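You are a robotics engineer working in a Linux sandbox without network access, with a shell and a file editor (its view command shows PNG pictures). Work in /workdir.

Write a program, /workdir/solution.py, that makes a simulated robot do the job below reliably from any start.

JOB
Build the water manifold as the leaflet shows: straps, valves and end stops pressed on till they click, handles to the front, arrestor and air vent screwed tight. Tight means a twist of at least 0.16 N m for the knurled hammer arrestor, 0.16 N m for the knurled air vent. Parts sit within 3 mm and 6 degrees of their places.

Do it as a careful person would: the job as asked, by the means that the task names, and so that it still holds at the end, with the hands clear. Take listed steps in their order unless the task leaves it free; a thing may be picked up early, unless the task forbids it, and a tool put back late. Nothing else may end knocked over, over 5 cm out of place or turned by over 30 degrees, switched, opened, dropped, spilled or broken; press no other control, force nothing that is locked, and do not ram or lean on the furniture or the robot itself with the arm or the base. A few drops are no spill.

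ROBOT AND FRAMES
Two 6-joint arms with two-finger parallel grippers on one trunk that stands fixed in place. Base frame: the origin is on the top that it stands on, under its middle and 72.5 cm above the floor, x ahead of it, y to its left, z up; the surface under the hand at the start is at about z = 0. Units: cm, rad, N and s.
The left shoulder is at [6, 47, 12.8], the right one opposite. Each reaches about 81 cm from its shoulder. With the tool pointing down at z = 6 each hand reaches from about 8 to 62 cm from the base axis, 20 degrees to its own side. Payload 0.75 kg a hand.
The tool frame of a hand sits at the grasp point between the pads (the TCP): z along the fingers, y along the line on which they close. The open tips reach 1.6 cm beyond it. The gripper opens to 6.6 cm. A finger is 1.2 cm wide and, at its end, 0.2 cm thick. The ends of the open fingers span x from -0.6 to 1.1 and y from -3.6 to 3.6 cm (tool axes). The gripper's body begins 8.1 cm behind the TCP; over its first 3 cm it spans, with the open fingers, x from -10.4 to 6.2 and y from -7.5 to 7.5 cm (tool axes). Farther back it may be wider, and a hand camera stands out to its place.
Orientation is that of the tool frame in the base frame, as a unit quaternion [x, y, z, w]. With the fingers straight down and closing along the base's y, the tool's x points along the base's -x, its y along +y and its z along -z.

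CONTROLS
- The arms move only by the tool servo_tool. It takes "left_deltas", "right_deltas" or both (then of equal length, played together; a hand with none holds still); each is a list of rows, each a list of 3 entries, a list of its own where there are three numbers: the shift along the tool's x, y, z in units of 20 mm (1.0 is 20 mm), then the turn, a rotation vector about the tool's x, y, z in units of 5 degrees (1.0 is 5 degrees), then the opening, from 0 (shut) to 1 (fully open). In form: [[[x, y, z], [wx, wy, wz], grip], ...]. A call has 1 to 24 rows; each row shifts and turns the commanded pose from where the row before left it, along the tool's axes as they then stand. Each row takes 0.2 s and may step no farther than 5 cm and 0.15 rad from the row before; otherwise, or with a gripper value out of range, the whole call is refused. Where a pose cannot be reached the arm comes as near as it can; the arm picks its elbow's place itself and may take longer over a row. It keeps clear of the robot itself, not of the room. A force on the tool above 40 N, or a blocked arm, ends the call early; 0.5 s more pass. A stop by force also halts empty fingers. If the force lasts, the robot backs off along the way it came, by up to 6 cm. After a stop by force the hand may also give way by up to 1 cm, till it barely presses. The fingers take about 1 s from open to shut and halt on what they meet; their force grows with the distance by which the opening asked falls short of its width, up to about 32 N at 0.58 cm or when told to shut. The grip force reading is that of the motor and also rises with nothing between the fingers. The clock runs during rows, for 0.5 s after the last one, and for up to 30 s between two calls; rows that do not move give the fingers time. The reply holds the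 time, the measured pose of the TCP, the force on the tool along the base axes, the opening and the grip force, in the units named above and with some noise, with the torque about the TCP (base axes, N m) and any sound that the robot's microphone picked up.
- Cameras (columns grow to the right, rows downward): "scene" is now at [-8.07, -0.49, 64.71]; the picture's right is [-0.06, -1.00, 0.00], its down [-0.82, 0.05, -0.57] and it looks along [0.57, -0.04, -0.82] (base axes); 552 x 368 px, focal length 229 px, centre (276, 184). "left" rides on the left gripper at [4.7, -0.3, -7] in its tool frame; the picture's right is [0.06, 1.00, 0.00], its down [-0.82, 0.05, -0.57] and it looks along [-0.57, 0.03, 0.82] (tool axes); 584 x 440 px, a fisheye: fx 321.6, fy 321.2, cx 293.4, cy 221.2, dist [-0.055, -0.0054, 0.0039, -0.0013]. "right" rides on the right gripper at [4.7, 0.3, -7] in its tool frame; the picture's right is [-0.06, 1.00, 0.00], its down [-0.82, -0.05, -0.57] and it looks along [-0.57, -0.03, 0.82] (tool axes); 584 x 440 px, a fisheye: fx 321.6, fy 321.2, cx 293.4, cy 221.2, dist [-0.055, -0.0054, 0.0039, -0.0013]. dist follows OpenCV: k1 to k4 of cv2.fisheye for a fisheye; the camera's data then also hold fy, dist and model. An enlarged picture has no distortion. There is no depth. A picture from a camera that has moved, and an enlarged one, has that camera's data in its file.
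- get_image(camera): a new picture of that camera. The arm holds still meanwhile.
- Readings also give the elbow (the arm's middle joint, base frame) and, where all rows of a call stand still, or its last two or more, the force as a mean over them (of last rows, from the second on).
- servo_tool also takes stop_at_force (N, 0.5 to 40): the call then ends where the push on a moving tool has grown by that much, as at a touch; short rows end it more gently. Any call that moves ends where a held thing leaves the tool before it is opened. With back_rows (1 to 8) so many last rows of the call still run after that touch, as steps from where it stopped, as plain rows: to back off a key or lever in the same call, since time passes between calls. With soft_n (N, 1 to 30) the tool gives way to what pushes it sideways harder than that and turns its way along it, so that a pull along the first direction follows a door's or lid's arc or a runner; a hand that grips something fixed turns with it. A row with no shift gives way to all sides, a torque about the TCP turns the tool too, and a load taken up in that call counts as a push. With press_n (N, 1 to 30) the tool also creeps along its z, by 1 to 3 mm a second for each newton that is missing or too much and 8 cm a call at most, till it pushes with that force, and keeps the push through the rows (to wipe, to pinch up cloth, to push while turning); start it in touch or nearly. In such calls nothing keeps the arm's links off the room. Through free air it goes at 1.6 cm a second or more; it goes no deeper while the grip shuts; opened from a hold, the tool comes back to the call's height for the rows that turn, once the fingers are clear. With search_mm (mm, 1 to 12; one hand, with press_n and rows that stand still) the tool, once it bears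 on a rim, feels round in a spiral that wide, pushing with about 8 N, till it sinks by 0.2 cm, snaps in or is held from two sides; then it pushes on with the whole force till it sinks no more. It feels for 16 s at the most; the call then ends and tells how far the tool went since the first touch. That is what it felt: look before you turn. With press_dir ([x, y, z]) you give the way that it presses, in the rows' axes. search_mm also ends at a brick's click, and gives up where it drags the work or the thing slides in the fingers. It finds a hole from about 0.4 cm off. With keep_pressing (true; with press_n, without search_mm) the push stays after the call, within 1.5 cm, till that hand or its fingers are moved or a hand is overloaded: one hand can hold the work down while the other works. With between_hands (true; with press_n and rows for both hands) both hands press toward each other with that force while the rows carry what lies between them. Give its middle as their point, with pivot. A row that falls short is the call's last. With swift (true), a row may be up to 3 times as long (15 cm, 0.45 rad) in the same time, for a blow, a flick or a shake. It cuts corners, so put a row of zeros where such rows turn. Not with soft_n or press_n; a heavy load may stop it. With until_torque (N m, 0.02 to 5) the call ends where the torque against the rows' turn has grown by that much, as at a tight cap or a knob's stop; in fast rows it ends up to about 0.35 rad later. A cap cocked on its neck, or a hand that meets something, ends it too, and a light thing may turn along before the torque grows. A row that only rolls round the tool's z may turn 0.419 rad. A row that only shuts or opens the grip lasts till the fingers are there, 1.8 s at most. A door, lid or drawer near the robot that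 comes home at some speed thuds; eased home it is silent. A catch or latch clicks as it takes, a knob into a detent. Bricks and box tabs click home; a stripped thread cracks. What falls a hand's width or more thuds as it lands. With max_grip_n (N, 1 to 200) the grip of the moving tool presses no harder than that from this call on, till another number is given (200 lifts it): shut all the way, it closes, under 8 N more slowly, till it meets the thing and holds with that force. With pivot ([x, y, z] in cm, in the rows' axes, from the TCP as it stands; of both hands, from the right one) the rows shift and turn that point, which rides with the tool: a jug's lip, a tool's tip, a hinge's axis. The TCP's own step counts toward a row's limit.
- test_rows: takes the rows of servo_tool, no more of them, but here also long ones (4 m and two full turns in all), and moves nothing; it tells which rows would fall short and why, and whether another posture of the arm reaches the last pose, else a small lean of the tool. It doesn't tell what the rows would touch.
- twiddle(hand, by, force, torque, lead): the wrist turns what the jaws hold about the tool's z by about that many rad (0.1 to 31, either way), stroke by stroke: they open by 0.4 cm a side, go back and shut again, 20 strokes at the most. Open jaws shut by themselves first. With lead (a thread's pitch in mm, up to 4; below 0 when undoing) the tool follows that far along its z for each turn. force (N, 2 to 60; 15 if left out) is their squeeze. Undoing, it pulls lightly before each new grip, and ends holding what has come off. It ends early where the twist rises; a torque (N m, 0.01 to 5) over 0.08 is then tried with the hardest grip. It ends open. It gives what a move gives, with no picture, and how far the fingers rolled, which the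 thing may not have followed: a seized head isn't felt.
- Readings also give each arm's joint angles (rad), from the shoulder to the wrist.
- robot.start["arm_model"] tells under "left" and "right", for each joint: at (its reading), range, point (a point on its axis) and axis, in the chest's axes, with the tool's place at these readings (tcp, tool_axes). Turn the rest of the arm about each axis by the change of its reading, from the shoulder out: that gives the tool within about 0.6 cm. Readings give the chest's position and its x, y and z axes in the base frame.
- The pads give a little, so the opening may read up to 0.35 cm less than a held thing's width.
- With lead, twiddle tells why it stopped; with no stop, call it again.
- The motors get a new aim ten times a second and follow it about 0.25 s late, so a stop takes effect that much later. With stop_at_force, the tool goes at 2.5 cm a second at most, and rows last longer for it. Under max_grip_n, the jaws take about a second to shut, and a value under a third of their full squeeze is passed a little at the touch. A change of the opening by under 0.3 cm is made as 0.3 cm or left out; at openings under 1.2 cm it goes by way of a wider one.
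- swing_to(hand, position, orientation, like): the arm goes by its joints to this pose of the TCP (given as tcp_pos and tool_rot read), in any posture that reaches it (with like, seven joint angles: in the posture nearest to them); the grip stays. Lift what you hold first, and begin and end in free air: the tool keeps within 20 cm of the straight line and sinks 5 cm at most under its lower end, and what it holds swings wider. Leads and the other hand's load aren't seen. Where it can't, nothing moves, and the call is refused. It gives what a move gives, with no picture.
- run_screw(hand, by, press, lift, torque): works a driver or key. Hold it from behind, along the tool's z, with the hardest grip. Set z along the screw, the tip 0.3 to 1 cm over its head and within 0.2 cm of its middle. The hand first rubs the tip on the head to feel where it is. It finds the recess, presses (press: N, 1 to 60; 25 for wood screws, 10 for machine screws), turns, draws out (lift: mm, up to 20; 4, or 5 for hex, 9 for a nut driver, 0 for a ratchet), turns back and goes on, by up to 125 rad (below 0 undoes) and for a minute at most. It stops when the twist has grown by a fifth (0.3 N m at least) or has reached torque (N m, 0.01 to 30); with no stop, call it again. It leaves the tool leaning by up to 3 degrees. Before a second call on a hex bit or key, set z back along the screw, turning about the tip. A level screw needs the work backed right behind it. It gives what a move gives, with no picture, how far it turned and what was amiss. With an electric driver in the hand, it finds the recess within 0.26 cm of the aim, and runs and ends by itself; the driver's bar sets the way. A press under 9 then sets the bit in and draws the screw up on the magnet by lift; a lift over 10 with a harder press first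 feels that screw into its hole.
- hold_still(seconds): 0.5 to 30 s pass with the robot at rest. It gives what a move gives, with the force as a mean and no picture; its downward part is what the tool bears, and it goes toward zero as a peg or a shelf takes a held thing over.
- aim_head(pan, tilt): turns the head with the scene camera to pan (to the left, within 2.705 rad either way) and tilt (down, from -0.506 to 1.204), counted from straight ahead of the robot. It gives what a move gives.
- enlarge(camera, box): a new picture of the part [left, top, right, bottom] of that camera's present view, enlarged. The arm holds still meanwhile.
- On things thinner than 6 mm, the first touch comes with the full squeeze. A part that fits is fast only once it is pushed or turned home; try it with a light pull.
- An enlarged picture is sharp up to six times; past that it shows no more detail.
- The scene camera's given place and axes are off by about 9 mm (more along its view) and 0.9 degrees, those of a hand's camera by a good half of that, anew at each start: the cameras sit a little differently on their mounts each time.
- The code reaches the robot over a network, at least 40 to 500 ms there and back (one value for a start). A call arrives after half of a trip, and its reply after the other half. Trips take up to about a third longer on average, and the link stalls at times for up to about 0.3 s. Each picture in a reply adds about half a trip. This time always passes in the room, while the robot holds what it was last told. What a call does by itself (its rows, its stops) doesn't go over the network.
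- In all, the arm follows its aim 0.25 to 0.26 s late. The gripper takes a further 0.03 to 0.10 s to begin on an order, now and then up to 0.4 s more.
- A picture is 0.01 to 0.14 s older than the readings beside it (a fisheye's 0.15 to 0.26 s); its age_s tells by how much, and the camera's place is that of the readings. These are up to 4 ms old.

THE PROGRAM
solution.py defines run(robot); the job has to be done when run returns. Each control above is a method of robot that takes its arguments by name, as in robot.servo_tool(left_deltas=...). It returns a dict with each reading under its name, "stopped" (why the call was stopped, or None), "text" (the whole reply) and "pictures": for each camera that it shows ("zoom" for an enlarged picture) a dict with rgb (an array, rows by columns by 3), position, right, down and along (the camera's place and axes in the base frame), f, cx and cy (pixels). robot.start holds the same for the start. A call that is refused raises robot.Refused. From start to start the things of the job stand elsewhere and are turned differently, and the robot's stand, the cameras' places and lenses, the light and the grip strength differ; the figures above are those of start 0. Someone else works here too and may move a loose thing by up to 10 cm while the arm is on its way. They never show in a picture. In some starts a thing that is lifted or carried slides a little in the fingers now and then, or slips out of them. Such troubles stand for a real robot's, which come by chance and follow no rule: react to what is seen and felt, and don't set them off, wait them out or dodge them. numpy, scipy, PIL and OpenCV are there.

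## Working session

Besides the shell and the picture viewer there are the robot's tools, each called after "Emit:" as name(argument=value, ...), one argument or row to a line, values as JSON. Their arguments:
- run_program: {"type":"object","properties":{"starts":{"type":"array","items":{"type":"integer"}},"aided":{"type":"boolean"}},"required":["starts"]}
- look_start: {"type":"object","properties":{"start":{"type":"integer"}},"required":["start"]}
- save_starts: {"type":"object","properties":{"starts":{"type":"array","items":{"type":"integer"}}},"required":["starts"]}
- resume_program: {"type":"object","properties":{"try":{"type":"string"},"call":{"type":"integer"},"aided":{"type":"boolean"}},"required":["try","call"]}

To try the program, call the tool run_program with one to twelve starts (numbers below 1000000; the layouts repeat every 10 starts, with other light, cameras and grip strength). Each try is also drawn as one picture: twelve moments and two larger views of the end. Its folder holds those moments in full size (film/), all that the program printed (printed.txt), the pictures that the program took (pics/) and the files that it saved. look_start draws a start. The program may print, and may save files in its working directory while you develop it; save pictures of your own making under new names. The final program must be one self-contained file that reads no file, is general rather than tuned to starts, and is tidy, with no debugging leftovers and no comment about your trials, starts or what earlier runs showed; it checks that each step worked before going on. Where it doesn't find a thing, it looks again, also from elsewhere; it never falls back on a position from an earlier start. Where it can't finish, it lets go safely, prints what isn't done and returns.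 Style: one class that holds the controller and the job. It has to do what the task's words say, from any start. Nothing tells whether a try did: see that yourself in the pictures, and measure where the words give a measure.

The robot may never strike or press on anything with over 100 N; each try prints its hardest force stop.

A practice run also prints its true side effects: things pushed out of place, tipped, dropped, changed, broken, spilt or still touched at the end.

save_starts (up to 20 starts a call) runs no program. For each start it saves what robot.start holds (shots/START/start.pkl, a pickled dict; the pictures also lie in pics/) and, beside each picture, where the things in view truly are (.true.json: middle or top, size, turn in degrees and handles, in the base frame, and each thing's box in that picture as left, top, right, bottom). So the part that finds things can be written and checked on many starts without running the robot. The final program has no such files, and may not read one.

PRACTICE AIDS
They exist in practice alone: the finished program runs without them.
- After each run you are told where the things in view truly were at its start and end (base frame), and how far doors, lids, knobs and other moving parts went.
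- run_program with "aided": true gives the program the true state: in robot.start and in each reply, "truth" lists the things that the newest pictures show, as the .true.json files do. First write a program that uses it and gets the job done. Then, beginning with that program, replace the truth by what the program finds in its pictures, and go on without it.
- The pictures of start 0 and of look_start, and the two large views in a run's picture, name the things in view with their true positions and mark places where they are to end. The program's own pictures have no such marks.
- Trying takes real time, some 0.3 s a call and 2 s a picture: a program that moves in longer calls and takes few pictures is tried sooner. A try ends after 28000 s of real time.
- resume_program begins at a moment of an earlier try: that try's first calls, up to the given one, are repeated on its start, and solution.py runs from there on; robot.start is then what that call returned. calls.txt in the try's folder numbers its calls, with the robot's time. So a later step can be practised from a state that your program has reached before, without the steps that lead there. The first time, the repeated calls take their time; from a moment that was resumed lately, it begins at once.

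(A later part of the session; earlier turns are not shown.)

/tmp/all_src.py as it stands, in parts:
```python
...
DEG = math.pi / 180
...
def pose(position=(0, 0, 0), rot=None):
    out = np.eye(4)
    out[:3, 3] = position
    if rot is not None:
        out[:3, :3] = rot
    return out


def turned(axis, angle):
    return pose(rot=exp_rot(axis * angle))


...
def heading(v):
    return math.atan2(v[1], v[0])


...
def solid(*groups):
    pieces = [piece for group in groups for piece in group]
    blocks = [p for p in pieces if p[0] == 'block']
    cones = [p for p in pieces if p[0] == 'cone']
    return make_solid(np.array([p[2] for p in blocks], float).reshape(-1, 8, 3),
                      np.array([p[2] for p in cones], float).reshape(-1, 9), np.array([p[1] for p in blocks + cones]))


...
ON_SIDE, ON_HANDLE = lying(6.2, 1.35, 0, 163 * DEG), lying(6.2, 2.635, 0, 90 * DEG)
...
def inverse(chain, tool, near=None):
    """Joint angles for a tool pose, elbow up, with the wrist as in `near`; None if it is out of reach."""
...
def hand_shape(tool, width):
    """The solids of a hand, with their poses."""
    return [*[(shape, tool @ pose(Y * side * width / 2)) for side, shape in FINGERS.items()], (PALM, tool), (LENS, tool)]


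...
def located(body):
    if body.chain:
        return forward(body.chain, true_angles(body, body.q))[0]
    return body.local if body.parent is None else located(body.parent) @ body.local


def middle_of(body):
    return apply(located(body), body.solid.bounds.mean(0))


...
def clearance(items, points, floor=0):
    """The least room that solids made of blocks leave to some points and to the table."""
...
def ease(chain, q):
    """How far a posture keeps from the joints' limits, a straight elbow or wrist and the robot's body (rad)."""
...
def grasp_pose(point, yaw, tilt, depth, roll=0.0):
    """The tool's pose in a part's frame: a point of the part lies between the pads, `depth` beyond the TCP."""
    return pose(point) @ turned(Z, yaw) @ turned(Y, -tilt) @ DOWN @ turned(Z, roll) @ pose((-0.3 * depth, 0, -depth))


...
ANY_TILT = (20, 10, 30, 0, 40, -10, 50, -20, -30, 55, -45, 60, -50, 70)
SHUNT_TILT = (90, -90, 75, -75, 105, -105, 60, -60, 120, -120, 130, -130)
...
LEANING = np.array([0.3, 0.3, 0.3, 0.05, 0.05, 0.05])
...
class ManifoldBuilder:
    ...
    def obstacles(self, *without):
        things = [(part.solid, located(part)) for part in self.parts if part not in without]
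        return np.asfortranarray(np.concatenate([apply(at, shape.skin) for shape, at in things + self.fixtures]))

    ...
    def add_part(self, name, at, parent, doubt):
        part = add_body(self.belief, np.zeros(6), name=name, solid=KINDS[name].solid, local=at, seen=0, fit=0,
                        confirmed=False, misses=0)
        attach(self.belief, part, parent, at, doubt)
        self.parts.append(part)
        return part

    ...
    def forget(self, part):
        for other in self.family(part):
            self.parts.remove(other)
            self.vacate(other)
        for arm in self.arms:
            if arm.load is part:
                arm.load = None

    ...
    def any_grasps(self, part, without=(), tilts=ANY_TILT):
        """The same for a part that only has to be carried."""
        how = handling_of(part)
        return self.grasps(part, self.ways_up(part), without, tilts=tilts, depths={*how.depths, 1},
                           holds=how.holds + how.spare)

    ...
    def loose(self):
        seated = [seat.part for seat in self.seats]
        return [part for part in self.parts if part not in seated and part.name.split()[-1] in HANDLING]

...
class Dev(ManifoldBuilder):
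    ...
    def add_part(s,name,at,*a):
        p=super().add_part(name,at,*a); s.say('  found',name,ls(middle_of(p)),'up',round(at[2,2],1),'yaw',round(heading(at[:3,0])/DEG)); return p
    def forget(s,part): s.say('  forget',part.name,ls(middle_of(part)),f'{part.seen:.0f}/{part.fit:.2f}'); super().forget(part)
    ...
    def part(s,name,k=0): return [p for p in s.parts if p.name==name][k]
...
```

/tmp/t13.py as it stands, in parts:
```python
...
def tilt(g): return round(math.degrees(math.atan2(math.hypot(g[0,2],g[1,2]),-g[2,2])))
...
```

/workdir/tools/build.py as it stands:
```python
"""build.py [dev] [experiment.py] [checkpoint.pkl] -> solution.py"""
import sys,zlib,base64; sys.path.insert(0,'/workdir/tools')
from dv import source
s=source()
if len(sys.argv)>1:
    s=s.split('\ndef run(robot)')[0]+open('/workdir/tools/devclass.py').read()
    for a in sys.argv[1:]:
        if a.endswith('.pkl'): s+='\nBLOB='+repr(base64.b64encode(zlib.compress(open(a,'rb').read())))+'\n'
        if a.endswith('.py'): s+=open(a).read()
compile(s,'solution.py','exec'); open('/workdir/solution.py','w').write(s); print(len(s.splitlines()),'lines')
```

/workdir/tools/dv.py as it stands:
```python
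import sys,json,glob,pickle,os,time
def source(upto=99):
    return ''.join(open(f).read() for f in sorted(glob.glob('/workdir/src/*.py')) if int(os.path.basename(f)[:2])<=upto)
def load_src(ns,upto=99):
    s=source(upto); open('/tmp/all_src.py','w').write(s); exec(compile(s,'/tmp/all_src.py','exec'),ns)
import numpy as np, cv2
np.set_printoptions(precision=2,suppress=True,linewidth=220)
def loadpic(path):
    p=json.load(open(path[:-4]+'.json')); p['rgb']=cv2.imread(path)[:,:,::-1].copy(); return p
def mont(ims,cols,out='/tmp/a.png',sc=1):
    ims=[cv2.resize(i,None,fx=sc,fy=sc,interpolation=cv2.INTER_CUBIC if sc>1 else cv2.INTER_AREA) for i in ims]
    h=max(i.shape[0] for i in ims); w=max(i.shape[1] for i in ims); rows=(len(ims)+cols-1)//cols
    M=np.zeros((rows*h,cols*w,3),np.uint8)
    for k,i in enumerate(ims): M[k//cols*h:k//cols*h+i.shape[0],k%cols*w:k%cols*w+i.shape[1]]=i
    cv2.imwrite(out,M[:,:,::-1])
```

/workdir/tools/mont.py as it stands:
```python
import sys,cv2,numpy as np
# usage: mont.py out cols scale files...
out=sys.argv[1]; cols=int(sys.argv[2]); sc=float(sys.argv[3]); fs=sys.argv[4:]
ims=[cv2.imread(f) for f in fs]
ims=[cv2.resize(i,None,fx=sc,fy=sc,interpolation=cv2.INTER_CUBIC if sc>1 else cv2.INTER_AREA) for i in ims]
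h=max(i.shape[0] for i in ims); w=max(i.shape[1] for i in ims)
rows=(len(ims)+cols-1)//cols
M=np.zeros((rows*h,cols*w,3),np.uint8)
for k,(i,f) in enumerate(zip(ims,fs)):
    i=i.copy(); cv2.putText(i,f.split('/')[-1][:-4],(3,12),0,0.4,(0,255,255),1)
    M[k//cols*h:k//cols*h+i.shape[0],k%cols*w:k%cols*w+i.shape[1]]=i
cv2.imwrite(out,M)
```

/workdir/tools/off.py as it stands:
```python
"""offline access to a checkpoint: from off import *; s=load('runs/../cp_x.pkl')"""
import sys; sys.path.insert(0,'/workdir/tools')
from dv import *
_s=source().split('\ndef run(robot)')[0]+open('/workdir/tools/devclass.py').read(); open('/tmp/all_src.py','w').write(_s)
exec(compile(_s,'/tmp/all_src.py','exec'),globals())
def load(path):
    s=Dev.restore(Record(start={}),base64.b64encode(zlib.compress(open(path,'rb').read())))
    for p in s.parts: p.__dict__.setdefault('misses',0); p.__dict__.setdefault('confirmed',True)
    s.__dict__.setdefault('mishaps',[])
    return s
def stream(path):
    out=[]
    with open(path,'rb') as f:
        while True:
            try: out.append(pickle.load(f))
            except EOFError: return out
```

```bash
cd /workdir && awk '/^\[762 /{f=1} /^\[791 /{f=0} f' runs/037_start170/log.txt | cut -c1-200; ls runs/037_start170/ex_07*; python3 tools/mont.py /tmp/m.png 3 1 runs/037_start170/ex_0779_*.jpg; cat src/35_search.py
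```

```text
[762 1577s] DROP blue valve [31.68 12.25 15.84]
[764 1581s] SETBACK test drop
[764 1581s]   forget blue valve [31.80 12.18 15.91] 167/0.56
[772 1588s]   found blue valve [33.68 9.92 1.18] up 0.0 yaw 6
[772 1588s] SURVEY 3s missing [] poor 
[772 1588s]   forget blue valve [33.68 10.01 1.18] 13/0.64
[772 1588s] INSPECT [33.68 10.01 1.18] left 3
[779 1608s]   found blue valve [31.76 9.73 1.98] up 0.0 yaw -172
[779 1608s]   around 5s missing []
[779 1608s] FILL 10 blue valve
[779 1608s] SETBACK no hand can get at the blue valve
[786 1630s] SURVEY 2s missing [] poor 
[786 1630s] FILL 10 blue valve
[786 1630s] SETBACK no hand can get at the blue valve
runs/037_start170/ex_0779.pkl
runs/037_start170/ex_0779_0.jpg
runs/037_start170/ex_0779_1.jpg
runs/037_start170/ex_0779_2.jpg


# ---------------------------------------------------------------- searching a picture for parts

STRAY = 0.3  # how well a pixel is explained by something unknown
SURE = 0.66  # the least that counts as a find


def mosaic(whole, tiles, f=720):
    """One sharp picture out of a camera's whole picture and enlarged parts of it."""
    scale = f / whole['f']
    size = tuple(int(n * scale) for n in whole['rgb'].shape[1::-1])
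    centre = np.array([whole['cx'], whole['cy']]) * scale

    def spread_out(picture, layer):
        zoom = f / picture['f']
        shift = centre - 0.5 - zoom * (np.array([picture['cx'], picture['cy']]) - 0.5)
        return cv2.warpAffine(layer.astype(np.float32), np.c_[np.eye(2) * zoom, shift], size, flags=cv2.INTER_CUBIC)

    rough = spread_out(whole, whole['rgb'])
    sharp = rough.copy()
    for tile in tiles:
        rgb = spread_out(tile, tile['rgb'])
        inside = cv2.erode(spread_out(tile, np.ones(tile['rgb'].shape[:2])), np.ones((5, 5))) > 0.5
        sharp[inside] = rgb[inside] * rough[inside].mean() / rgb[inside].mean()
    return dict(whole, rgb=np.clip(sharp, 0, 255), f=f, cx=centre[0], cy=centre[1])


def table_top(view):
    """The least and greatest x at which a view shows the table's colour."""
    rgb = cv2.blur(view.rgb, (6, 6))[::6, ::6]
    alike = np.abs(rgb / (rgb[..., 1:2] + 0.1) - TABLE_COLOUR / TABLE_COLOUR[1]).max(2) < 0.065
    rows, cols = np.nonzero(cv2.morphologyEx((alike & (rgb[..., 1] > 55)).astype(np.uint8), cv2.MORPH_OPEN, np.ones((5, 5))))
    return np.percentile(on_level(view, np.c_[cols, rows] * 6, 0)[:, 0], (0.1, 99.9))


def make_canvas(view, items, grain=0.22):
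    """A coarse copy of a view that records how well the things placed so far explain each pixel."""
    origin = view.pose[:3, 3]
    scale = min(1.0, 1.2 * origin[2] / grain / view.f)
    rgb = cv2.resize(view.rgb, None, fx=scale, fy=scale, interpolation=cv2.INTER_AREA)
    canvas = Record(pose=view.pose, f=view.f * scale, centre=(view.centre + 0.5) * scale - 0.5, grain=grain,
                    view=view, items=[])
    tone = tones(rgb)
    canvas.like = np.stack([likeness(tone, material) for material in range(PAPER + 1)], -1)
    around = cv2.medianBlur(np.minimum(tone[..., 2], 255).astype(np.uint8), 41)
    tint = cv2.GaussianBlur(rgb / (rgb[..., 1:2] + 1) * TABLE_COLOUR[1] / TABLE_COLOUR, (0, 0), 1)
    shade = np.clip((1.025 - tint[..., [0, 2]].mean(2)) / 0.03, 0, 1) * (tone[..., 1] < 0.2) * (tone[..., 2] > 28)
    canvas.like[..., TABLE] = np.maximum(canvas.like[..., TABLE], shade) * np.clip(7 - 4.5 * tone[..., 2] / (around + 1.0), 0, 1)
    canvas.like[..., PAPER] = np.maximum(canvas.like[..., TABLE], STRAY) + printed(rgb, grain) - 0.5
    canvas.rays = rays_through(canvas, pixel_grid(rgb))
    canvas.depth, canvas.material = np.full(rgb.shape[:2], 500.0), np.full(rgb.shape[:2], TABLE)
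    canvas.explained = np.maximum(canvas.like[..., TABLE], STRAY)
    for shape, at in items:
        paint(canvas, shape, at)
    return canvas


def printed(rgb, grain):
    """How much each place looks like fine dark print on a light sheet."""
    grey = rgb.mean(2)
    sheet = cv2.morphologyEx(grey, cv2.MORPH_CLOSE, np.ones((5, 5)))
    ink = np.clip((sheet - grey) / (sheet + 20) - 0.05, 0, 0.15)
    return np.clip(cv2.GaussianBlur(ink, (0, 0), 0.9 / grain) * 30, 0, 1)


def stamp(canvas, shape, at, most=None):
    """The pixels that a solid covers (about `most` of them): rows, columns, materials, depths, and their area."""
    corners = project(canvas, apply(at, shape.bounds))
    low = np.maximum(corners.min(0), 0).astype(int)
    high = np.minimum(corners.max(0) + 2, canvas.depth.shape[::-1]).astype(int)
    step = 1 if most is None else 1 + int(math.sqrt(np.maximum(high - low, 0).prod() / most))
    cols, rows = (a.ravel() for a in np.meshgrid(*(np.arange(a, b, step) for a, b in zip(low, high))))
    world = compose([(shape, at)])
    met, far, _ = cast(world, canvas.pose[:3, 3], canvas.rays[rows, cols])
    hit = met >= 0
    return rows[hit], cols[hit], world.material[met[hit]], far[hit], step * step


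def paint(canvas, shape, at):
    canvas.items.append((shape, at))
    rows, cols, material, far, _ = stamp(canvas, shape, at)
    front = far < canvas.depth[rows, cols]
    rows, cols, material = rows[front], cols[front], material[front]
    canvas.depth[rows, cols], canvas.material[rows, cols] = far[front], material
    canvas.explained[rows, cols] = np.where(np.isin(material, (OPAQUE, PAPER)), 1,
                                            np.maximum(canvas.like[rows, cols, material], STRAY))


def gains(canvas, rows, cols, material, far):
    """How much better pixels would be explained by these materials, and whether they would show."""
    shows = (rows >= 0) & (rows < canvas.depth.shape[0]) & (cols >= 0) & (cols < canvas.depth.shape[1])
    rows, cols = rows * shows, cols * shows
    shows &= far < canvas.depth[rows, cols]
    return (canvas.like[rows, cols, material] - canvas.explained[rows, cols]) * shows, shows


def gain_of(canvases, shape, at):
    """How many square cm more of some views are explained by putting a solid there."""
    total = 0
    for canvas in canvases:
        rows, cols, material, far, area = stamp(canvas, shape, at, 4000 / len(canvases))
        total += (gains(canvas, rows, cols, material, far)[0] * (far / canvas.f) ** 2).sum() * area
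    return total / len(canvases)


def sighting(canvas, shape, at):
    """How well a solid's colours suit a view, and where its edges may lie there, in cm; None if it hardly shows."""
    rows, cols, material, far, _ = stamp(canvas, shape, at, 4000)
    shows = gains(canvas, rows, cols, material, far)[1]
    telling = shows & ~np.isin(material, (STEEL, WHITE))
    if not telling.any() or shows.mean() < 0.25:
        return None
    edges = visible_edges(canvas.view, compose([(shape, at)] + canvas.items), [0], 4)
    if len(edges.point) < 10:
        return None
    pixel = far.mean() / canvas.view.f
    gradient = edge_gradient(canvas.view, edges) * pixel
    place, merit = edge_candidates(canvas.view, edges, round(0.6 / pixel))
    return Record(colours=canvas.like[rows, cols, material][telling].mean(), place=place * pixel, merit=merit,
                  rates=np.c_[gradient, np.cross(edges.point - at[:3, 3], gradient)], weight=edges.weight,
                  finest=max(1.5 * pixel, 0.008 * np.ptp(shape.bounds, axis=0).max()))


def appraise(canvases, shape, at, free=False):
    """Moves a solid, on its level or freely, till its outline fits. Returns that pose and how sure it is, 0 to 1."""
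    sights = list(filter(None, (sighting(canvas, shape, at) for canvas in canvases)))
    if len(sights) <= free:
        return at, 0.0
    change, prior = np.zeros(6), np.diag([0.2, 0.2, 0.2 * free, 0.02 * free, 0.02 * free, 0.02])
    for share in np.linspace(0, 1, 6):
        terms, sure = [], []
        for sight in sights:
            blur, moved = 0.3 * (sight.finest / 0.3) ** share, sight.rates @ change
            pull, weight = soft_match(sight.place, sight.merit, moved, blur)
            terms.append((sight.rates, weight * sight.weight / blur ** 2, pull + moved))
            sure.append(min(sight.colours / 0.75, 1) * min(np.average(weight, weights=sight.weight) / 0.75, 1))
        change = posterior(prior, *map(np.concatenate, zip(*terms)))[0]
    return nudged(at, change), np.mean(sure) * (0.93 + 0.07 * at[2, 2] if len(sights) < 2 else 1 - 0.03 * free)


def overlaps(shape, at, items):
    """Whether a good part of a solid would lie inside others."""
    core = apply(at, 0.7 * shape.skin + 0.3 * shape.bounds.mean(0))
    return any(within(apply(inv(there), core), other.bounds[0], other.bounds[7]).mean() > 0.12 for other, there in items)


def climb(canvases, shape, at, step, free=False):
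    """Shifts and turns a solid, on its level or freely, for as long as that gains anything."""
    middle, best = pose(shape.bounds.mean(0)), gain_of(canvases, shape, at)
    while step > 0.09:
        before, corners = best, (shape.bounds - middle[:3, 3]) @ at[:3, :3].T
        twists = [np.r_[axis, 0, 0, 0] for axis in (X, Y, Z)[:2 + free]]
        twists += [np.r_[0, 0, 0, axis] / np.linalg.norm(np.cross(corners, axis), axis=1).max()
                   for axis in (at[:3, :3].T if free else [Z])]
        for twist in twists:
            for tried in (nudged(at @ middle, twist * way) @ inv(middle) for way in (step, -step)):
                tried = lifted(tried, max(-0.1 - lowest(shape, tried), 0) * free)
                gain = gain_of(canvases, shape, tried)
                if gain > best:
                    at, best = tried, gain
                    break
        if best < before + 0.01:
            step /= 2
    return at


def seeds(canvas, kind, count, allowed):
    """Pixels in the middle of unexplained patches of a kind's colours."""
    size = np.ptp(kind.solid.bounds, axis=0)
    blur = (np.clip(np.median(size) / 3, 0.6, 4) if size.max() > 12 else 0.6) / canvas.grain
    spare = np.maximum(canvas.like[..., kind.colours].max(2) - canvas.explained, 0)
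    spare, found = cv2.GaussianBlur(spare, (0, 0), blur) * allowed, []
    while len(found) < count and spare.max() > 0.12:
        found.append(np.array(np.unravel_index(spare.argmax(), spare.shape)[::-1]))
        cv2.circle(spare, found[-1].tolist(), int(max(size.max() / 4, 2.2) / canvas.grain), 0, -1)
    return found


def proposals(canvas, kind, seed, level):
    """The likeliest poses in which a kind of part could rest on a level near a pixel."""
    size = np.ptp(kind.solid.bounds, axis=0).max()
    steps = np.unique(np.round(np.linspace(-1, 1, 17) * max(size * 0.5, 2) / canvas.grain).astype(int))
    shifts = np.stack(np.meshgrid(steps, steps), -1).reshape(-1, 2)
    best = []
    for rest, span in kind.rests:
        scored = []
        for yaw in np.arange(0, span + 1e-3, np.clip(3 / size, 0.12, 0.5)):
            at = turned(Z, yaw) @ rest
            middle = apply(at, kind.solid.bounds.mean(0))
            at = pose(on_level(canvas, seed, level + middle[2]) - middle) @ at
            rows, cols, material, far, area = stamp(canvas, kind.solid, at, 700)
            gain = gains(canvas, rows + shifts[:, 1:], cols + shifts[:, :1], material, far)[0].sum(1) * area
            ends = on_level(canvas, [seed, seed + shifts[gain.argmax()]], level + middle[2])
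            scored.append((gain.max(), pose(ends[1] - ends[0]) @ at, span))
        best.append(max(scored, key=lambda item: item[0]))
    out = []
    for gain, at, span in best:
        if gain > 0.75 * max(item[0] for item in best):
            out.append(climb([canvas], kind.solid, at, np.clip(size / 25, 0.2, 0.8)))
            if span > 1.5 * math.pi:
                others = spun(kind.solid, out[-1], 16 if size < 8 and at[2, 2] > 0.5 else 2)[1:]
                other = max(others, key=lambda other: gain_of([canvas], kind.solid, other))
                out.append(climb([canvas], kind.solid, other, 0.2))
    return out


def candidates(canvases, kind, count, possible):
    """Poses, each with how sure it is, in which parts of a kind may stand on the table.
    Views from several sides also tell those in which they lie on other things."""
    starts = []
    for canvas in canvases[:2]:
        allowed = possible(on_level(canvas, pixel_grid(canvas.depth), 2))
        starts += [(level, at) for seed in seeds(canvas, kind, count, allowed)
                   for level in ((0, 2, 4) if canvases[1:] else [0])
                   for at in proposals(canvas, kind, seed, level) if possible(at[:3, 3])]
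    if not canvases[1:]:
        return [appraise(canvases, kind.solid, at) for _, at in starts]
    starts.sort(key=lambda start: -gain_of(canvases, kind.solid, start[1]))
    found = []
    for free in (False, True):
        for at in [at for level, at in starts if free or level == 0][:7 if free else 2]:
            at = climb(canvases, kind.solid, at, 0.8, free)
            at = max((at @ twin for twin in kind.twins), key=lambda other: gain_of(canvases, kind.solid, other))
            found.append(appraise(canvases, kind.solid, climb(canvases, kind.solid, at, 0.2, free), free))
    return found


def search(canvases, names, possible, standing):
    """Finds parts of the named kinds, one for each mention, and paints them in. Returns names and poses.
    possible(points) tells how likely something rests at such places; standing are the solids known to be there."""
    missing, found, before = list(names), [], -1
    while len(found) > before:
        before, tried, least = len(found), [], None
        for name in sorted(set(missing)):
            rivals = sum(KINDS[other].colours[0] == KINDS[name].colours[0] for other in missing)
            count = rivals + (1 if canvases[1:] else 3)
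            tried += [(name, *candidate) for candidate in candidates(canvases, KINDS[name], count, possible)]
        while True:
            taken = standing + [(KINDS[name].solid, at) for name, at in found]
            rated = [(gain_of(canvases, KINDS[name].solid, at) * sure ** 2, sure, name, at) for name, at, sure in tried
                     if name in missing and sure > SURE and not overlaps(KINDS[name].solid, at, taken)]
            rated = [item for item in rated if item[0] > 0.6]
            least = least or max((item[1] for item in rated), default=1) - 0.14
            rated = [item for item in rated if item[1] > least]
            if not rated:
                break
            name, at = max(rated, key=lambda item: item[0])[2:]
            found.append((name, at))
            for canvas in canvases:
                paint(canvas, KINDS[name].solid, at)
            missing.remove(name)
    return found
```

View /tmp/m.png

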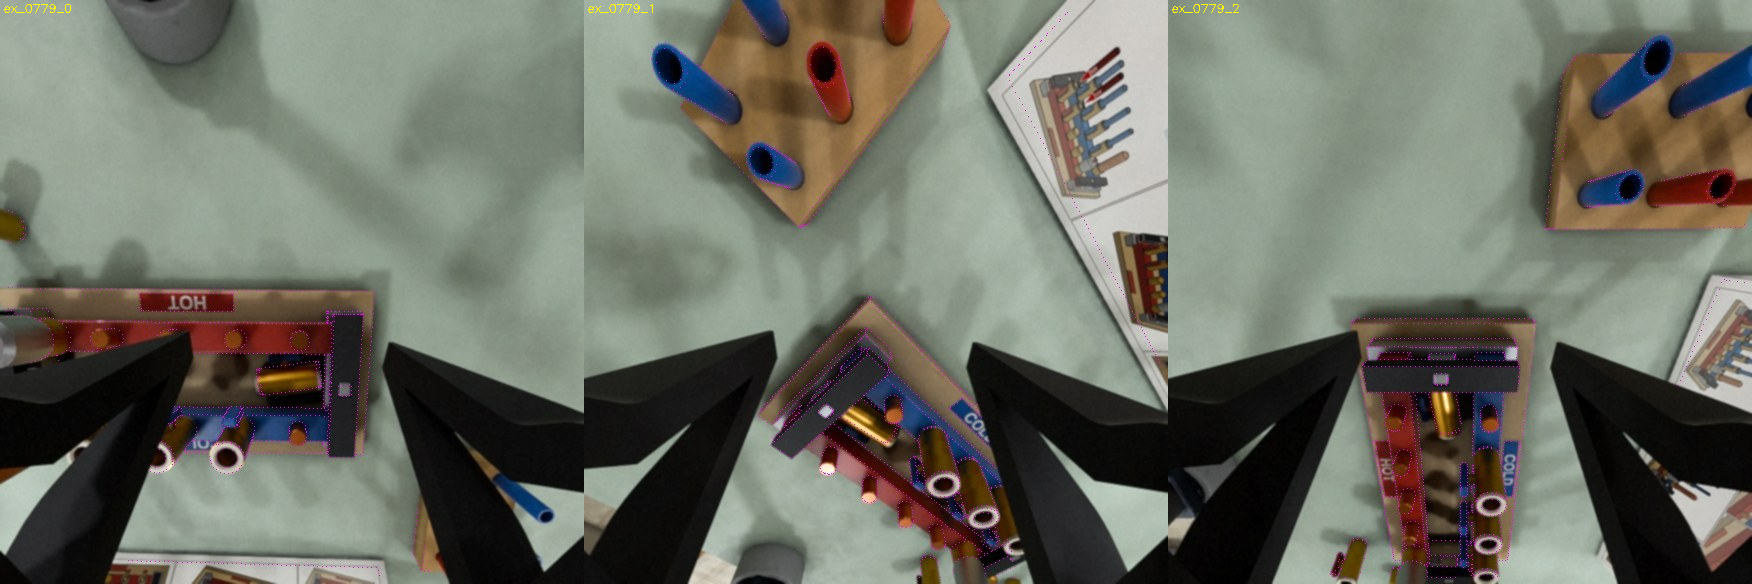

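```bash
cd /workdir && cat > /tmp/t19.py <<'EOF'
import sys; sys.path.insert(0,'/tmp')
from t13 import *
import glob
def quick(s,part):
    for m in s.any_grasps(part,(),SHUNT_TILT+ANY_TILT[:0]): return f'{m.width}/{tilt(m.grasp)}/{m.cost:.0f}'
    return '-'
for k in ([8,11] if sys.argv[1]=='0' else [10,12]):
    f=sorted(glob.glob(f'/workdir/runs/038_start181/cp_{k:02d}_*'))[0]; s=load(f); B=located(s.board); name=s.seats[k].name
    for side in (1,-1):
      for y in (-1.5,-0.6,0.2):
        out=[]
        for x in (-9,-4,2):
            at=B@pose((x,side*y,1.8))@turned(Z,0 if side>0 else math.pi)@ON_SIDE
            if at[:3,1]@B[:3,1]*side>0: at=B@pose((x,side*y,1.8))@turned(Z,math.pi if side>0 else 0)@ON_SIDE
            for p in s.loose():
                if p.name==name: s.forget(p)
            p=s.add_part(name,at,None,LEANING); out.append(quick(s,p))
        print(k,'handle to','back' if side>0 else 'front','body y',side*y,out,flush=True)
EOF
export OMP_NUM_THREADS=1; time (timeout 550 python3 /tmp/t19.py 0 > /tmp/o0 & timeout 550 python3 /tmp/t19.py 1; wait; cat /tmp/o0)
```

```text
10 handle to back body y -1.5 ['-', '-', '-']
10 handle to back body y -0.6 ['-', '-', '-']
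10 handle to back body y 0.2 ['-', '-', '-']
10 handle to front body y 1.5 ['-', '-', '-']
10 handle to front body y 0.6 ['-', '-', '-']
10 handle to front body y -0.2 ['-', '-', '-']
12 handle to back body y -1.5 ['-', '-', '-']
12 handle to back body y -0.6 ['-', '-', '-']
12 handle to back body y 0.2 ['-', '-', '-']
12 handle to front body y 1.5 ['-', '-', '-']
12 handle to front body y 0.6 ['-', '-', '-']
12 handle to front body y -0.2 ['-', '-', '-']
8 handle to back body y -1.5 ['-', '6.2/90/3', '-']
8 handle to back body y -0.6 ['-', '6.2/90/3', '-']
8 handle to back body y 0.2 ['-', '6.2/90/3', '-']
8 handle to front body y 1.5 ['-', '6.2/90/3', '-']
8 handle to front body y 0.6 ['-', '6.2/90/3', '-']
8 handle to front body y -0.2 ['-', '6.2/90/3', '-']
11 handle to back body y -1.5 ['-', '-', '-']
11 handle to back body y -0.6 ['-', '-', '-']
11 handle to back body y 0.2 ['-', '-', '-']
11 handle to front body y 1.5 ['-', '-', '-']
11 handle to front body y 0.6 ['-', '-', '-']
11 handle to front body y -0.2 ['-', '-', '-']
real	2m42.982s
user	5m7.604s
sys	0m0.355s
```

```bash
cd /workdir && cat > /tmp/t20.py <<'EOF'
import sys; sys.path.insert(0,'/tmp')
from t13 import *
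import glob
def brute(s,part):
    at=located(part); around=s.obstacles(part); near=around[np.linalg.norm(around-middle_of(part),axis=1)<30]; res=[]
    for kind,opts in (('end',[((0,0,3.1),6.2,t,math.pi/2,6.6) for t in (90,-90)]),('across',[((0,0,h),2.68,t,0,3.1) for h in (5.85,0.35,5.4,0.8) for t in (90,-90,70,-70,110,-110,55,-55,125,-125)])):
        best=(-9,)
        for (point,w,t,roll,op),dy,depth in itertools.product(opts,np.arange(-50,51,10),(0.6,1,1.35)):
            g=grasp_pose(point,heading(-at[2])+dy*DEG+(math.pi if t<0 else 0),t*DEG,depth,roll); tool=at@g
            if tool[2,2]>-0.3: g=grasp_pose(point,heading(-at[2])+dy*DEG+(0 if t<0 else math.pi),t*DEG,depth,roll); tool=at@g
            if tool[2,2]>-0.3: continue
            r=clearance(hand_shape(tool,op),near)
            if r>best[0] and clearance(hand_shape(g,op),part.solid.skin,-99)>0.1 and any(ease(a.chain,inverse(a.chain,tool))>0.05 for a in s.arms): best=(round(r,2),t,int(dy),depth)
        res.append(best)
    return res
for k in ([8,11] if sys.argv[1]=='0' else [10,12]):
    f=sorted(glob.glob(f'/workdir/runs/038_start181/cp_{k:02d}_*'))[0]; s=load(f); B=located(s.board); name=s.seats[k].name
    for side,y in ((1,-1.2),(1,0),(-1,-1.2)):
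        for x in (-9,-4,2):
            at=B@pose((x,side*y,1.8))@turned(Z,0 if side>0 else math.pi)@ON_SIDE
            if at[:3,1]@B[:3,1]*side>0: at=B@pose((x,side*y,1.8))@turned(Z,math.pi if side>0 else 0)@ON_SIDE
            for p in s.loose():
                if p.name==name: s.forget(p)
            p=s.add_part(name,at,None,LEANING)
            print(k,'body y',side*y,'x',x,str(brute(s,p)).replace('np.float64',''),flush=True)
EOF
export OMP_NUM_THREADS=1; time (timeout 550 python3 /tmp/t20.py 0 > /tmp/o0 & timeout 550 python3 /tmp/t20.py 1; wait; cat /tmp/o0)
```

```text
10 body y -1.2 x -9 [((-0.4), -90, 0, 1.35), ((-0.41), -90, -10, 1.35)]
10 body y -1.2 x -4 [((-0.37), -90, 0, 1.35), ((-0.51), 110, 0, 1.35)]
10 body y -1.2 x 2 [((-0.33), -90, 0, 1.35), ((-0.56), 110, 20, 1.35)]
10 body y 0 x -9 [((-0.49), -90, 10, 1.35), ((-0.63), 90, 0, 1.35)]
10 body y 0 x -4 [((-0.33), -90, 10, 1.35), ((-0.67), -110, 0, 1.35)]
10 body y 0 x 2 [((-0.28), -90, 10, 1), ((-0.81), -110, 20, 1.35)]
10 body y 1.2 x -9 [((-0.82), 90, -20, 1.35), ((-0.43), 90, 50, 1.35)]
10 body y 1.2 x -4 [((-0.46), -90, -20, 1.35), ((-0.59), -70, -10, 1.35)]
10 body y 1.2 x 2 [((-0.47), 90, -20, 1.35), ((-1.03), 70, -20, 1.35)]
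12 body y -1.2 x -9 [((-0.6), -90, 10, 1.35), ((-0.8), -70, 20, 1.35)]
12 body y -1.2 x -4 [((-0.66), -90, 0, 1.35), ((-0.81), 110, 20, 1.35)]
12 body y -1.2 x 2 [((-0.32), -90, 0, 1.35), ((-0.57), 110, 20, 1.35)]
12 body y 0 x -9 [((-0.54), 90, 10, 1.35), ((-0.85), 110, 0, 1.35)]
12 body y 0 x -4 [((-0.66), 90, 10, 1), ((-1.1), -90, 10, 1.35)]
12 body y 0 x 2 [((-0.27), -90, 10, 1), ((-0.89), 110, 20, 1.35)]
12 body y 1.2 x -9 [((-0.86), -90, -20, 1.35), ((-0.94), -70, 40, 1)]
12 body y 1.2 x -4 [((-0.81), 90, -20, 1), ((-1.03), 90, 20, 1.35)]
12 body y 1.2 x 2 [((-0.48), -90, -20, 1.35), ((-1.04), -70, -20, 1.35)]
8 body y -1.2 x -9 [((-0.29), -90, 0, 1.35), ((-0.43), -110, -10, 1.35)]
8 body y -1.2 x -4 [((0.62), 90, -10, 1.35), ((-0.37), -90, -10, 1.35)]
8 body y -1.2 x 2 [((-0.25), -90, 0, 1.35), ((-0.43), -110, -10, 1.35)]
8 body y 0 x -9 [((-0.29), 90, 0, 1.35), ((-0.38), 110, 0, 1.35)]
8 body y 0 x -4 [((0.96), 90, 0, 1.35), ((-0.41), 110, 0, 1.35)]
8 body y 0 x 2 [((-0.2), -90, 10, 1.35), ((-0.31), -110, 0, 1.35)]
8 body y 1.2 x -9 [((-0.3), -90, 0, 1.35), ((-0.4), 90, 50, 1.35)]
8 body y 1.2 x -4 [((0.92), -90, -10, 1.35), ((-0.37), 90, -10, 1.35)]
8 body y 1.2 x 2 [((-0.42), 90, -20, 1.35), ((-0.37), 70, -10, 1.35)]
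11 body y -1.2 x -9 [((-0.4), -90, 0, 1.35), ((-0.6), 110, 20, 1.35)]
11 body y -1.2 x -4 [((-0.39), -90, 0, 1.35), ((-0.63), 110, 20, 1.35)]
11 body y -1.2 x 2 [((-0.32), -90, 0, 1.35), ((-0.56), 110, 20, 1.35)]
11 body y 0 x -9 [((-0.48), -90, 10, 1.35), ((-0.85), 110, 0, 1.35)]
11 body y 0 x -4 [((-0.34), -90, 10, 1.35), ((-0.98), 110, 20, 1.35)]
11 body y 0 x 2 [((-0.28), -90, 10, 1), ((-0.82), -110, 20, 1.35)]
11 body y 1.2 x -9 [((-0.82), 90, -20, 1.35), ((-0.93), -70, -20, 1.35)]
11 body y 1.2 x -4 [((-0.47), -90, -20, 1.35), ((-0.92), -70, -20, 1.35)]
11 body y 1.2 x 2 [((-0.48), -90, -20, 1.35), ((-1.03), 70, -20, 1.35)]
real	0m58.351s
user	1m49.959s
sys	0m0.293s
```

```bash
cd /workdir && for d in runs/030_start123 runs/032_start131 runs/032_start137 runs/032_start139 runs/034_start150 runs/034_start156 runs/034_start159 runs/037_start170; do echo == $d; grep -E "PICK|left the tool|has left|forget|found" $d/log.txt | grep -v " 1[01]s\] " | awk '/left the tool|has left/{print p1; print; n=2; next} n>0{print; n--} /PICK/{p1=$0}' | cut -c1-150; done
```

```text
== runs/030_start123
[244 480s] PICK blue valve [20.23 26.88 3.00] left cost 0.37 tilt 10 h (0, 0, 4.4) w 2.68 gap 1.8 hid 0  to [31.28 -4.46 5.50]
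[252 498s]   > servo_tool stopped in row 7 (left hand): the held thing left the tool; the commanded pose is now the measured one  
[253 499s]   forget blue valve [26.95 12.08 12.90] 174/0.66
[261 506s]   found blue valve [20.31 15.52 1.14] up 0.0 yaw -89
== runs/032_start131
[42 90s] PICK red bar [39.55 -5.06 2.36] right cost 0.07 tilt -0 h (0, 0, 2.1) w 2.56 gap 1.8 hid 0  to [22.65 -4.87 2.98]
[49 102s]   > servo_tool stopped in row 6 (right hand): the held thing left the tool; the commanded pose is now the measured one  
[50 103s]   forget red bar [39.41 -5.16 6.09] 331/0.71
[58 110s]   found red bar [39.16 -5.29 2.36] up 1.0 yaw -90
[185 334s] PICK vent [41.13 -35.99 3.58] right cost 0.00 tilt -0 h (0, 0, 4.6) w 3.56 gap 1.8 hid 1  to [22.62 -15.54 5.75]
[255 466s]   > servo_tool stopped in row 9 (right hand): the held thing left the tool; the commanded pose is now the measured one  
[280 498s] PICK arrestor [43.12 -27.47 5.34] right cost 0.02 tilt -0 h (0, 0, 7.5) w 2.66 gap 1.8 hid 0  to [30.60 -14.92 5.71]
[280 498s] PICK arrestor [43.12 -27.47 5.34] right cost 0.02 tilt -0 h (0, 0, 7.5) w 2.66 gap 1.8 hid 0  to [30.60 -14.92 5.71]
[362 649s]   > servo_tool stopped in row 13 (right hand): the held thing left the tool; the commanded pose is now the measured one  
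[385 680s]   forget arrestor [30.32 -14.49 11.09] 49/0.17
[385 680s]   found arrestor [35.53 -16.80 1.48] up -0.0 yaw 153
== runs/032_start137
[333 608s] PICK arrestor [28.81 -32.90 5.34] right cost 0.01 tilt -0 h (0, 0, 7.5) w 2.66 gap 1.8 hid 0  to [21.49 -16.52 5.77]
[395 733s]   > servo_tool stopped in row 1 (right hand): the held thing left the tool; the commanded pose is now the measured one  
[333 608s] PICK arrestor [28.81 -32.90 5.34] right cost 0.01 tilt -0 h (0, 0, 7.5) w 2.66 gap 1.8 hid 0  to [21.49 -16.52 5.77]
[404 748s]   > servo_tool stopped in row 12 (right hand): the held thing left the tool; the commanded pose is now the measured one  
[427 780s]   forget arrestor [20.92 -15.76 11.14] 43/0.11
[455 836s]   found arrestor [15.31 -16.71 5.34] up 1.0 yaw 0
== runs/032_start139
[323 516s] PICK arrestor [25.53 -27.34 5.34] right cost 0.01 tilt -0 h (0, 0, 7.5) w 2.66 gap 1.8 hid 0  to [20.96 -16.23 5.80]
[385 632s]   > servo_tool stopped in row 3 (right hand): the held thing left the tool; the commanded pose is now the measured one  
[323 516s] PICK arrestor [25.53 -27.34 5.34] right cost 0.01 tilt -0 h (0, 0, 7.5) w 2.66 gap 1.8 hid 0  to [20.96 -16.23 5.80]
[401 653s]   > servo_tool stopped in row 3 (right hand): the held thing left the tool; the commanded pose is now the measured one  
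[323 516s] PICK arrestor [25.53 -27.34 5.34] right cost 0.01 tilt -0 h (0, 0, 7.5) w 2.66 gap 1.8 hid 0  to [20.96 -16.23 5.80]
[444 718s]   > servo_tool stopped in row 12 (right hand): the held thing left the tool; the commanded pose is now the measured one  
[323 516s] PICK arrestor [25.53 -27.34 5.34] right cost 0.01 tilt -0 h (0, 0, 7.5) w 2.66 gap 1.8 hid 0  to [20.96 -16.23 5.80]
[468 750s]   > servo_tool stopped in row 17 (right hand): the held thing left the tool; the commanded pose is now the measured one  
[323 516s] PICK arrestor [25.53 -27.34 5.34] right cost 0.01 tilt -0 h (0, 0, 7.5) w 2.66 gap 1.8 hid 0  to [20.96 -16.23 5.80]
[490 780s]   > servo_tool stopped in row 10 (right hand): the held thing left the tool; the commanded pose is now the measured one  
[513 810s]   forget arrestor [18.62 -12.80 11.19] 54/0.15
[598 968s]   found arrestor [13.22 -13.27 5.34] up 1.0 yaw 0
== runs/034_start150
[318 566s] PICK red valve [23.01 -31.81 3.10] right cost 1.27 tilt 20 h (0, 0, 5.4) w 2.68 gap 1.8 hid 0  to [27.91 10.42 5.58]
[328 588s]   > servo_tool stopped in row 5 (right hand): the held thing left the tool; the commanded pose is now the measured one  
[329 588s]   forget red valve [26.11 -27.28 16.90] 165/0.62
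[337 594s]   found red valve [25.03 -39.45 1.18] up 0.0 yaw 76
== runs/034_start156
== runs/034_start159
== runs/037_start170
[351 756s] PICK vent [29.99 -20.02 1.80] right cost 2.20 tilt -90 h (0, 0, 4.6) w 3.56 gap 1.8 hid 0  to [41.57 -35.79 1.78]
[357 780s]   > servo_tool stopped in row 6 (right hand): the held thing left the tool; the commanded pose is now the measured one  
[358 780s]   forget vent [29.81 -19.89 5.74] 178/0.74
[366 787s]   found vent [29.32 -22.62 1.80] up 0.0 yaw -176
[613 1280s] PICK blue valve [25.42 27.72 3.09] left cost 0.22 tilt 10 h (0, 0, 4.5) w 2.68 gap 1.8 hid 0  to [36.00 -0.20 5.56]
[622 1298s]   > servo_tool stopped in row 7 (left hand): the held thing left the tool; the commanded pose is now the measured one heard: thud thud
[623 1299s]   forget blue valve [33.52 13.81 16.11] 169/0.64
[631 1306s]   found blue valve [28.37 24.37 1.18] up 0.0 yaw -158
```

```bash
cd /workdir && awk 'length>120{print FILENAME": "FNR": "$0}' src/*.py; python3 tools/build.py; python3 -m pyflakes solution.py 2>&1 | head; python3 - <<'EOF'
import re,ast
s=open('/workdir/solution.py').read(); t=ast.parse(s)
names=[n.name for n in ast.walk(t) if isinstance(n,(ast.FunctionDef,ast.ClassDef))]
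names+=[x.id for n in t.body if isinstance(n,ast.Assign) for tg in n.targets for x in ast.walk(tg) if isinstance(x,ast.Name)]
print([n for n in names if len(re.findall(r'\b'+n+r'\b',s))<2])
EOF
```

```text
src/35_search.py: 33:     rows, cols = np.nonzero(cv2.morphologyEx((alike & (rgb[..., 1] > 55)).astype(np.uint8), cv2.MORPH_OPEN, np.ones((5, 5))))
src/35_search.py: 49:     canvas.like[..., TABLE] = np.maximum(canvas.like[..., TABLE], shade) * np.clip(7 - 4.5 * tone[..., 2] / (around + 1.0), 0, 1)
src/35_search.py: 145:     return any(within(apply(inv(there), core), other.bounds[0], other.bounds[7]).mean() > 0.12 for other, there in items)
src/40_arm.py: 81: PALM = solid(block(OPAQUE, (-2.7, 2.7), (-7.5, 7.5), (-11.6, -8.1)), block(OPAQUE, (-4.2, 4.2), (-4.2, 4.2), (-24, -10)),
src/40_arm.py: 93:     return [*[(shape, tool @ pose(Y * side * width / 2)) for side, shape in FINGERS.items()], (PALM, tool), (LENS, tool)]
src/55_plan.py: 77:     fine = np.concatenate([np.linspace(a, b, 12, endpoint=False) for a, b in zip(postures, postures[1:])] + [postures[-1:]])
src/60_control.py: 135:         """Corrects the arm until points that ride on the tool are where that pose would put them, above all sideways."""
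src/70_sense.py: 31:         return make_canvas(view, view.robot + [(part.solid, located(part)) for part in self.parts if part not in without])
src/70_sense.py: 207:         if seat and seat.base and seat.base.part and not seat.part and seat.name in self.missing() and 'bar' not in seat.name:
src/70_sense.py: 305:                 if part in self.parts and not part.confirmed and (tools and part.seen > 12 or not self.accessible(part)):
src/80_job.py: 12:         options = sorted((0.12 * k + 0.3 * n + max(depth - 0.3, 0) + 1.5 * (hold[1] < how.holds[0][1]) + 1.5 * (gap < 1),
src/80_job.py: 13:                           tilt, hold, depth, gap) for k, tilt in enumerate(how.tilts) for n, hold in enumerate(how.holds)
src/80_job.py: 96:         gaps = {other: np.linalg.norm(middle_of(other) - middle_of(part)) for other in self.loose() if other is not part}
src/80_job.py: 387:         loosen(self.belief, part, (0.06, 0.06, 0.3, 0.1 / size, 0.3 / size, 0.07 * ('valve' in part.name)), located(part))
2222 lines
python3.13: No module named pyflakes
['__init__']
```

```bash
cd /workdir && ls && wc -l src/*.py && awk 'length>120 {print FILENAME": "FNR": "length}' src/*.py
```

```text
ex
exp
layouts.pkl
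log.txt
pics
runs
shots
solution.py
src
src_bak_031
src_bak_033
src_bak_034
src_bak_035
src_bak_037
src_bak_038
src_bak_038b
start0
tools
   288 src/10_geom.py
    84 src/20_parts.py
   136 src/30_fit.py
   253 src/35_search.py
    99 src/40_arm.py
   173 src/50_belief.py
   186 src/55_plan.py
   207 src/60_control.py
   323 src/70_sense.py
   473 src/80_job.py
  2222 total
src/35_search.py: 33: 125
src/35_search.py: 49: 129
src/35_search.py: 145: 121
src/40_arm.py: 81: 121
src/40_arm.py: 93: 121
src/55_plan.py: 77: 124
src/60_control.py: 135: 121
src/70_sense.py: 31: 122
src/70_sense.py: 207: 126
src/70_sense.py: 305: 121
src/80_job.py: 12: 121
src/80_job.py: 13: 121
src/80_job.py: 96: 121
src/80_job.py: 387: 122
```

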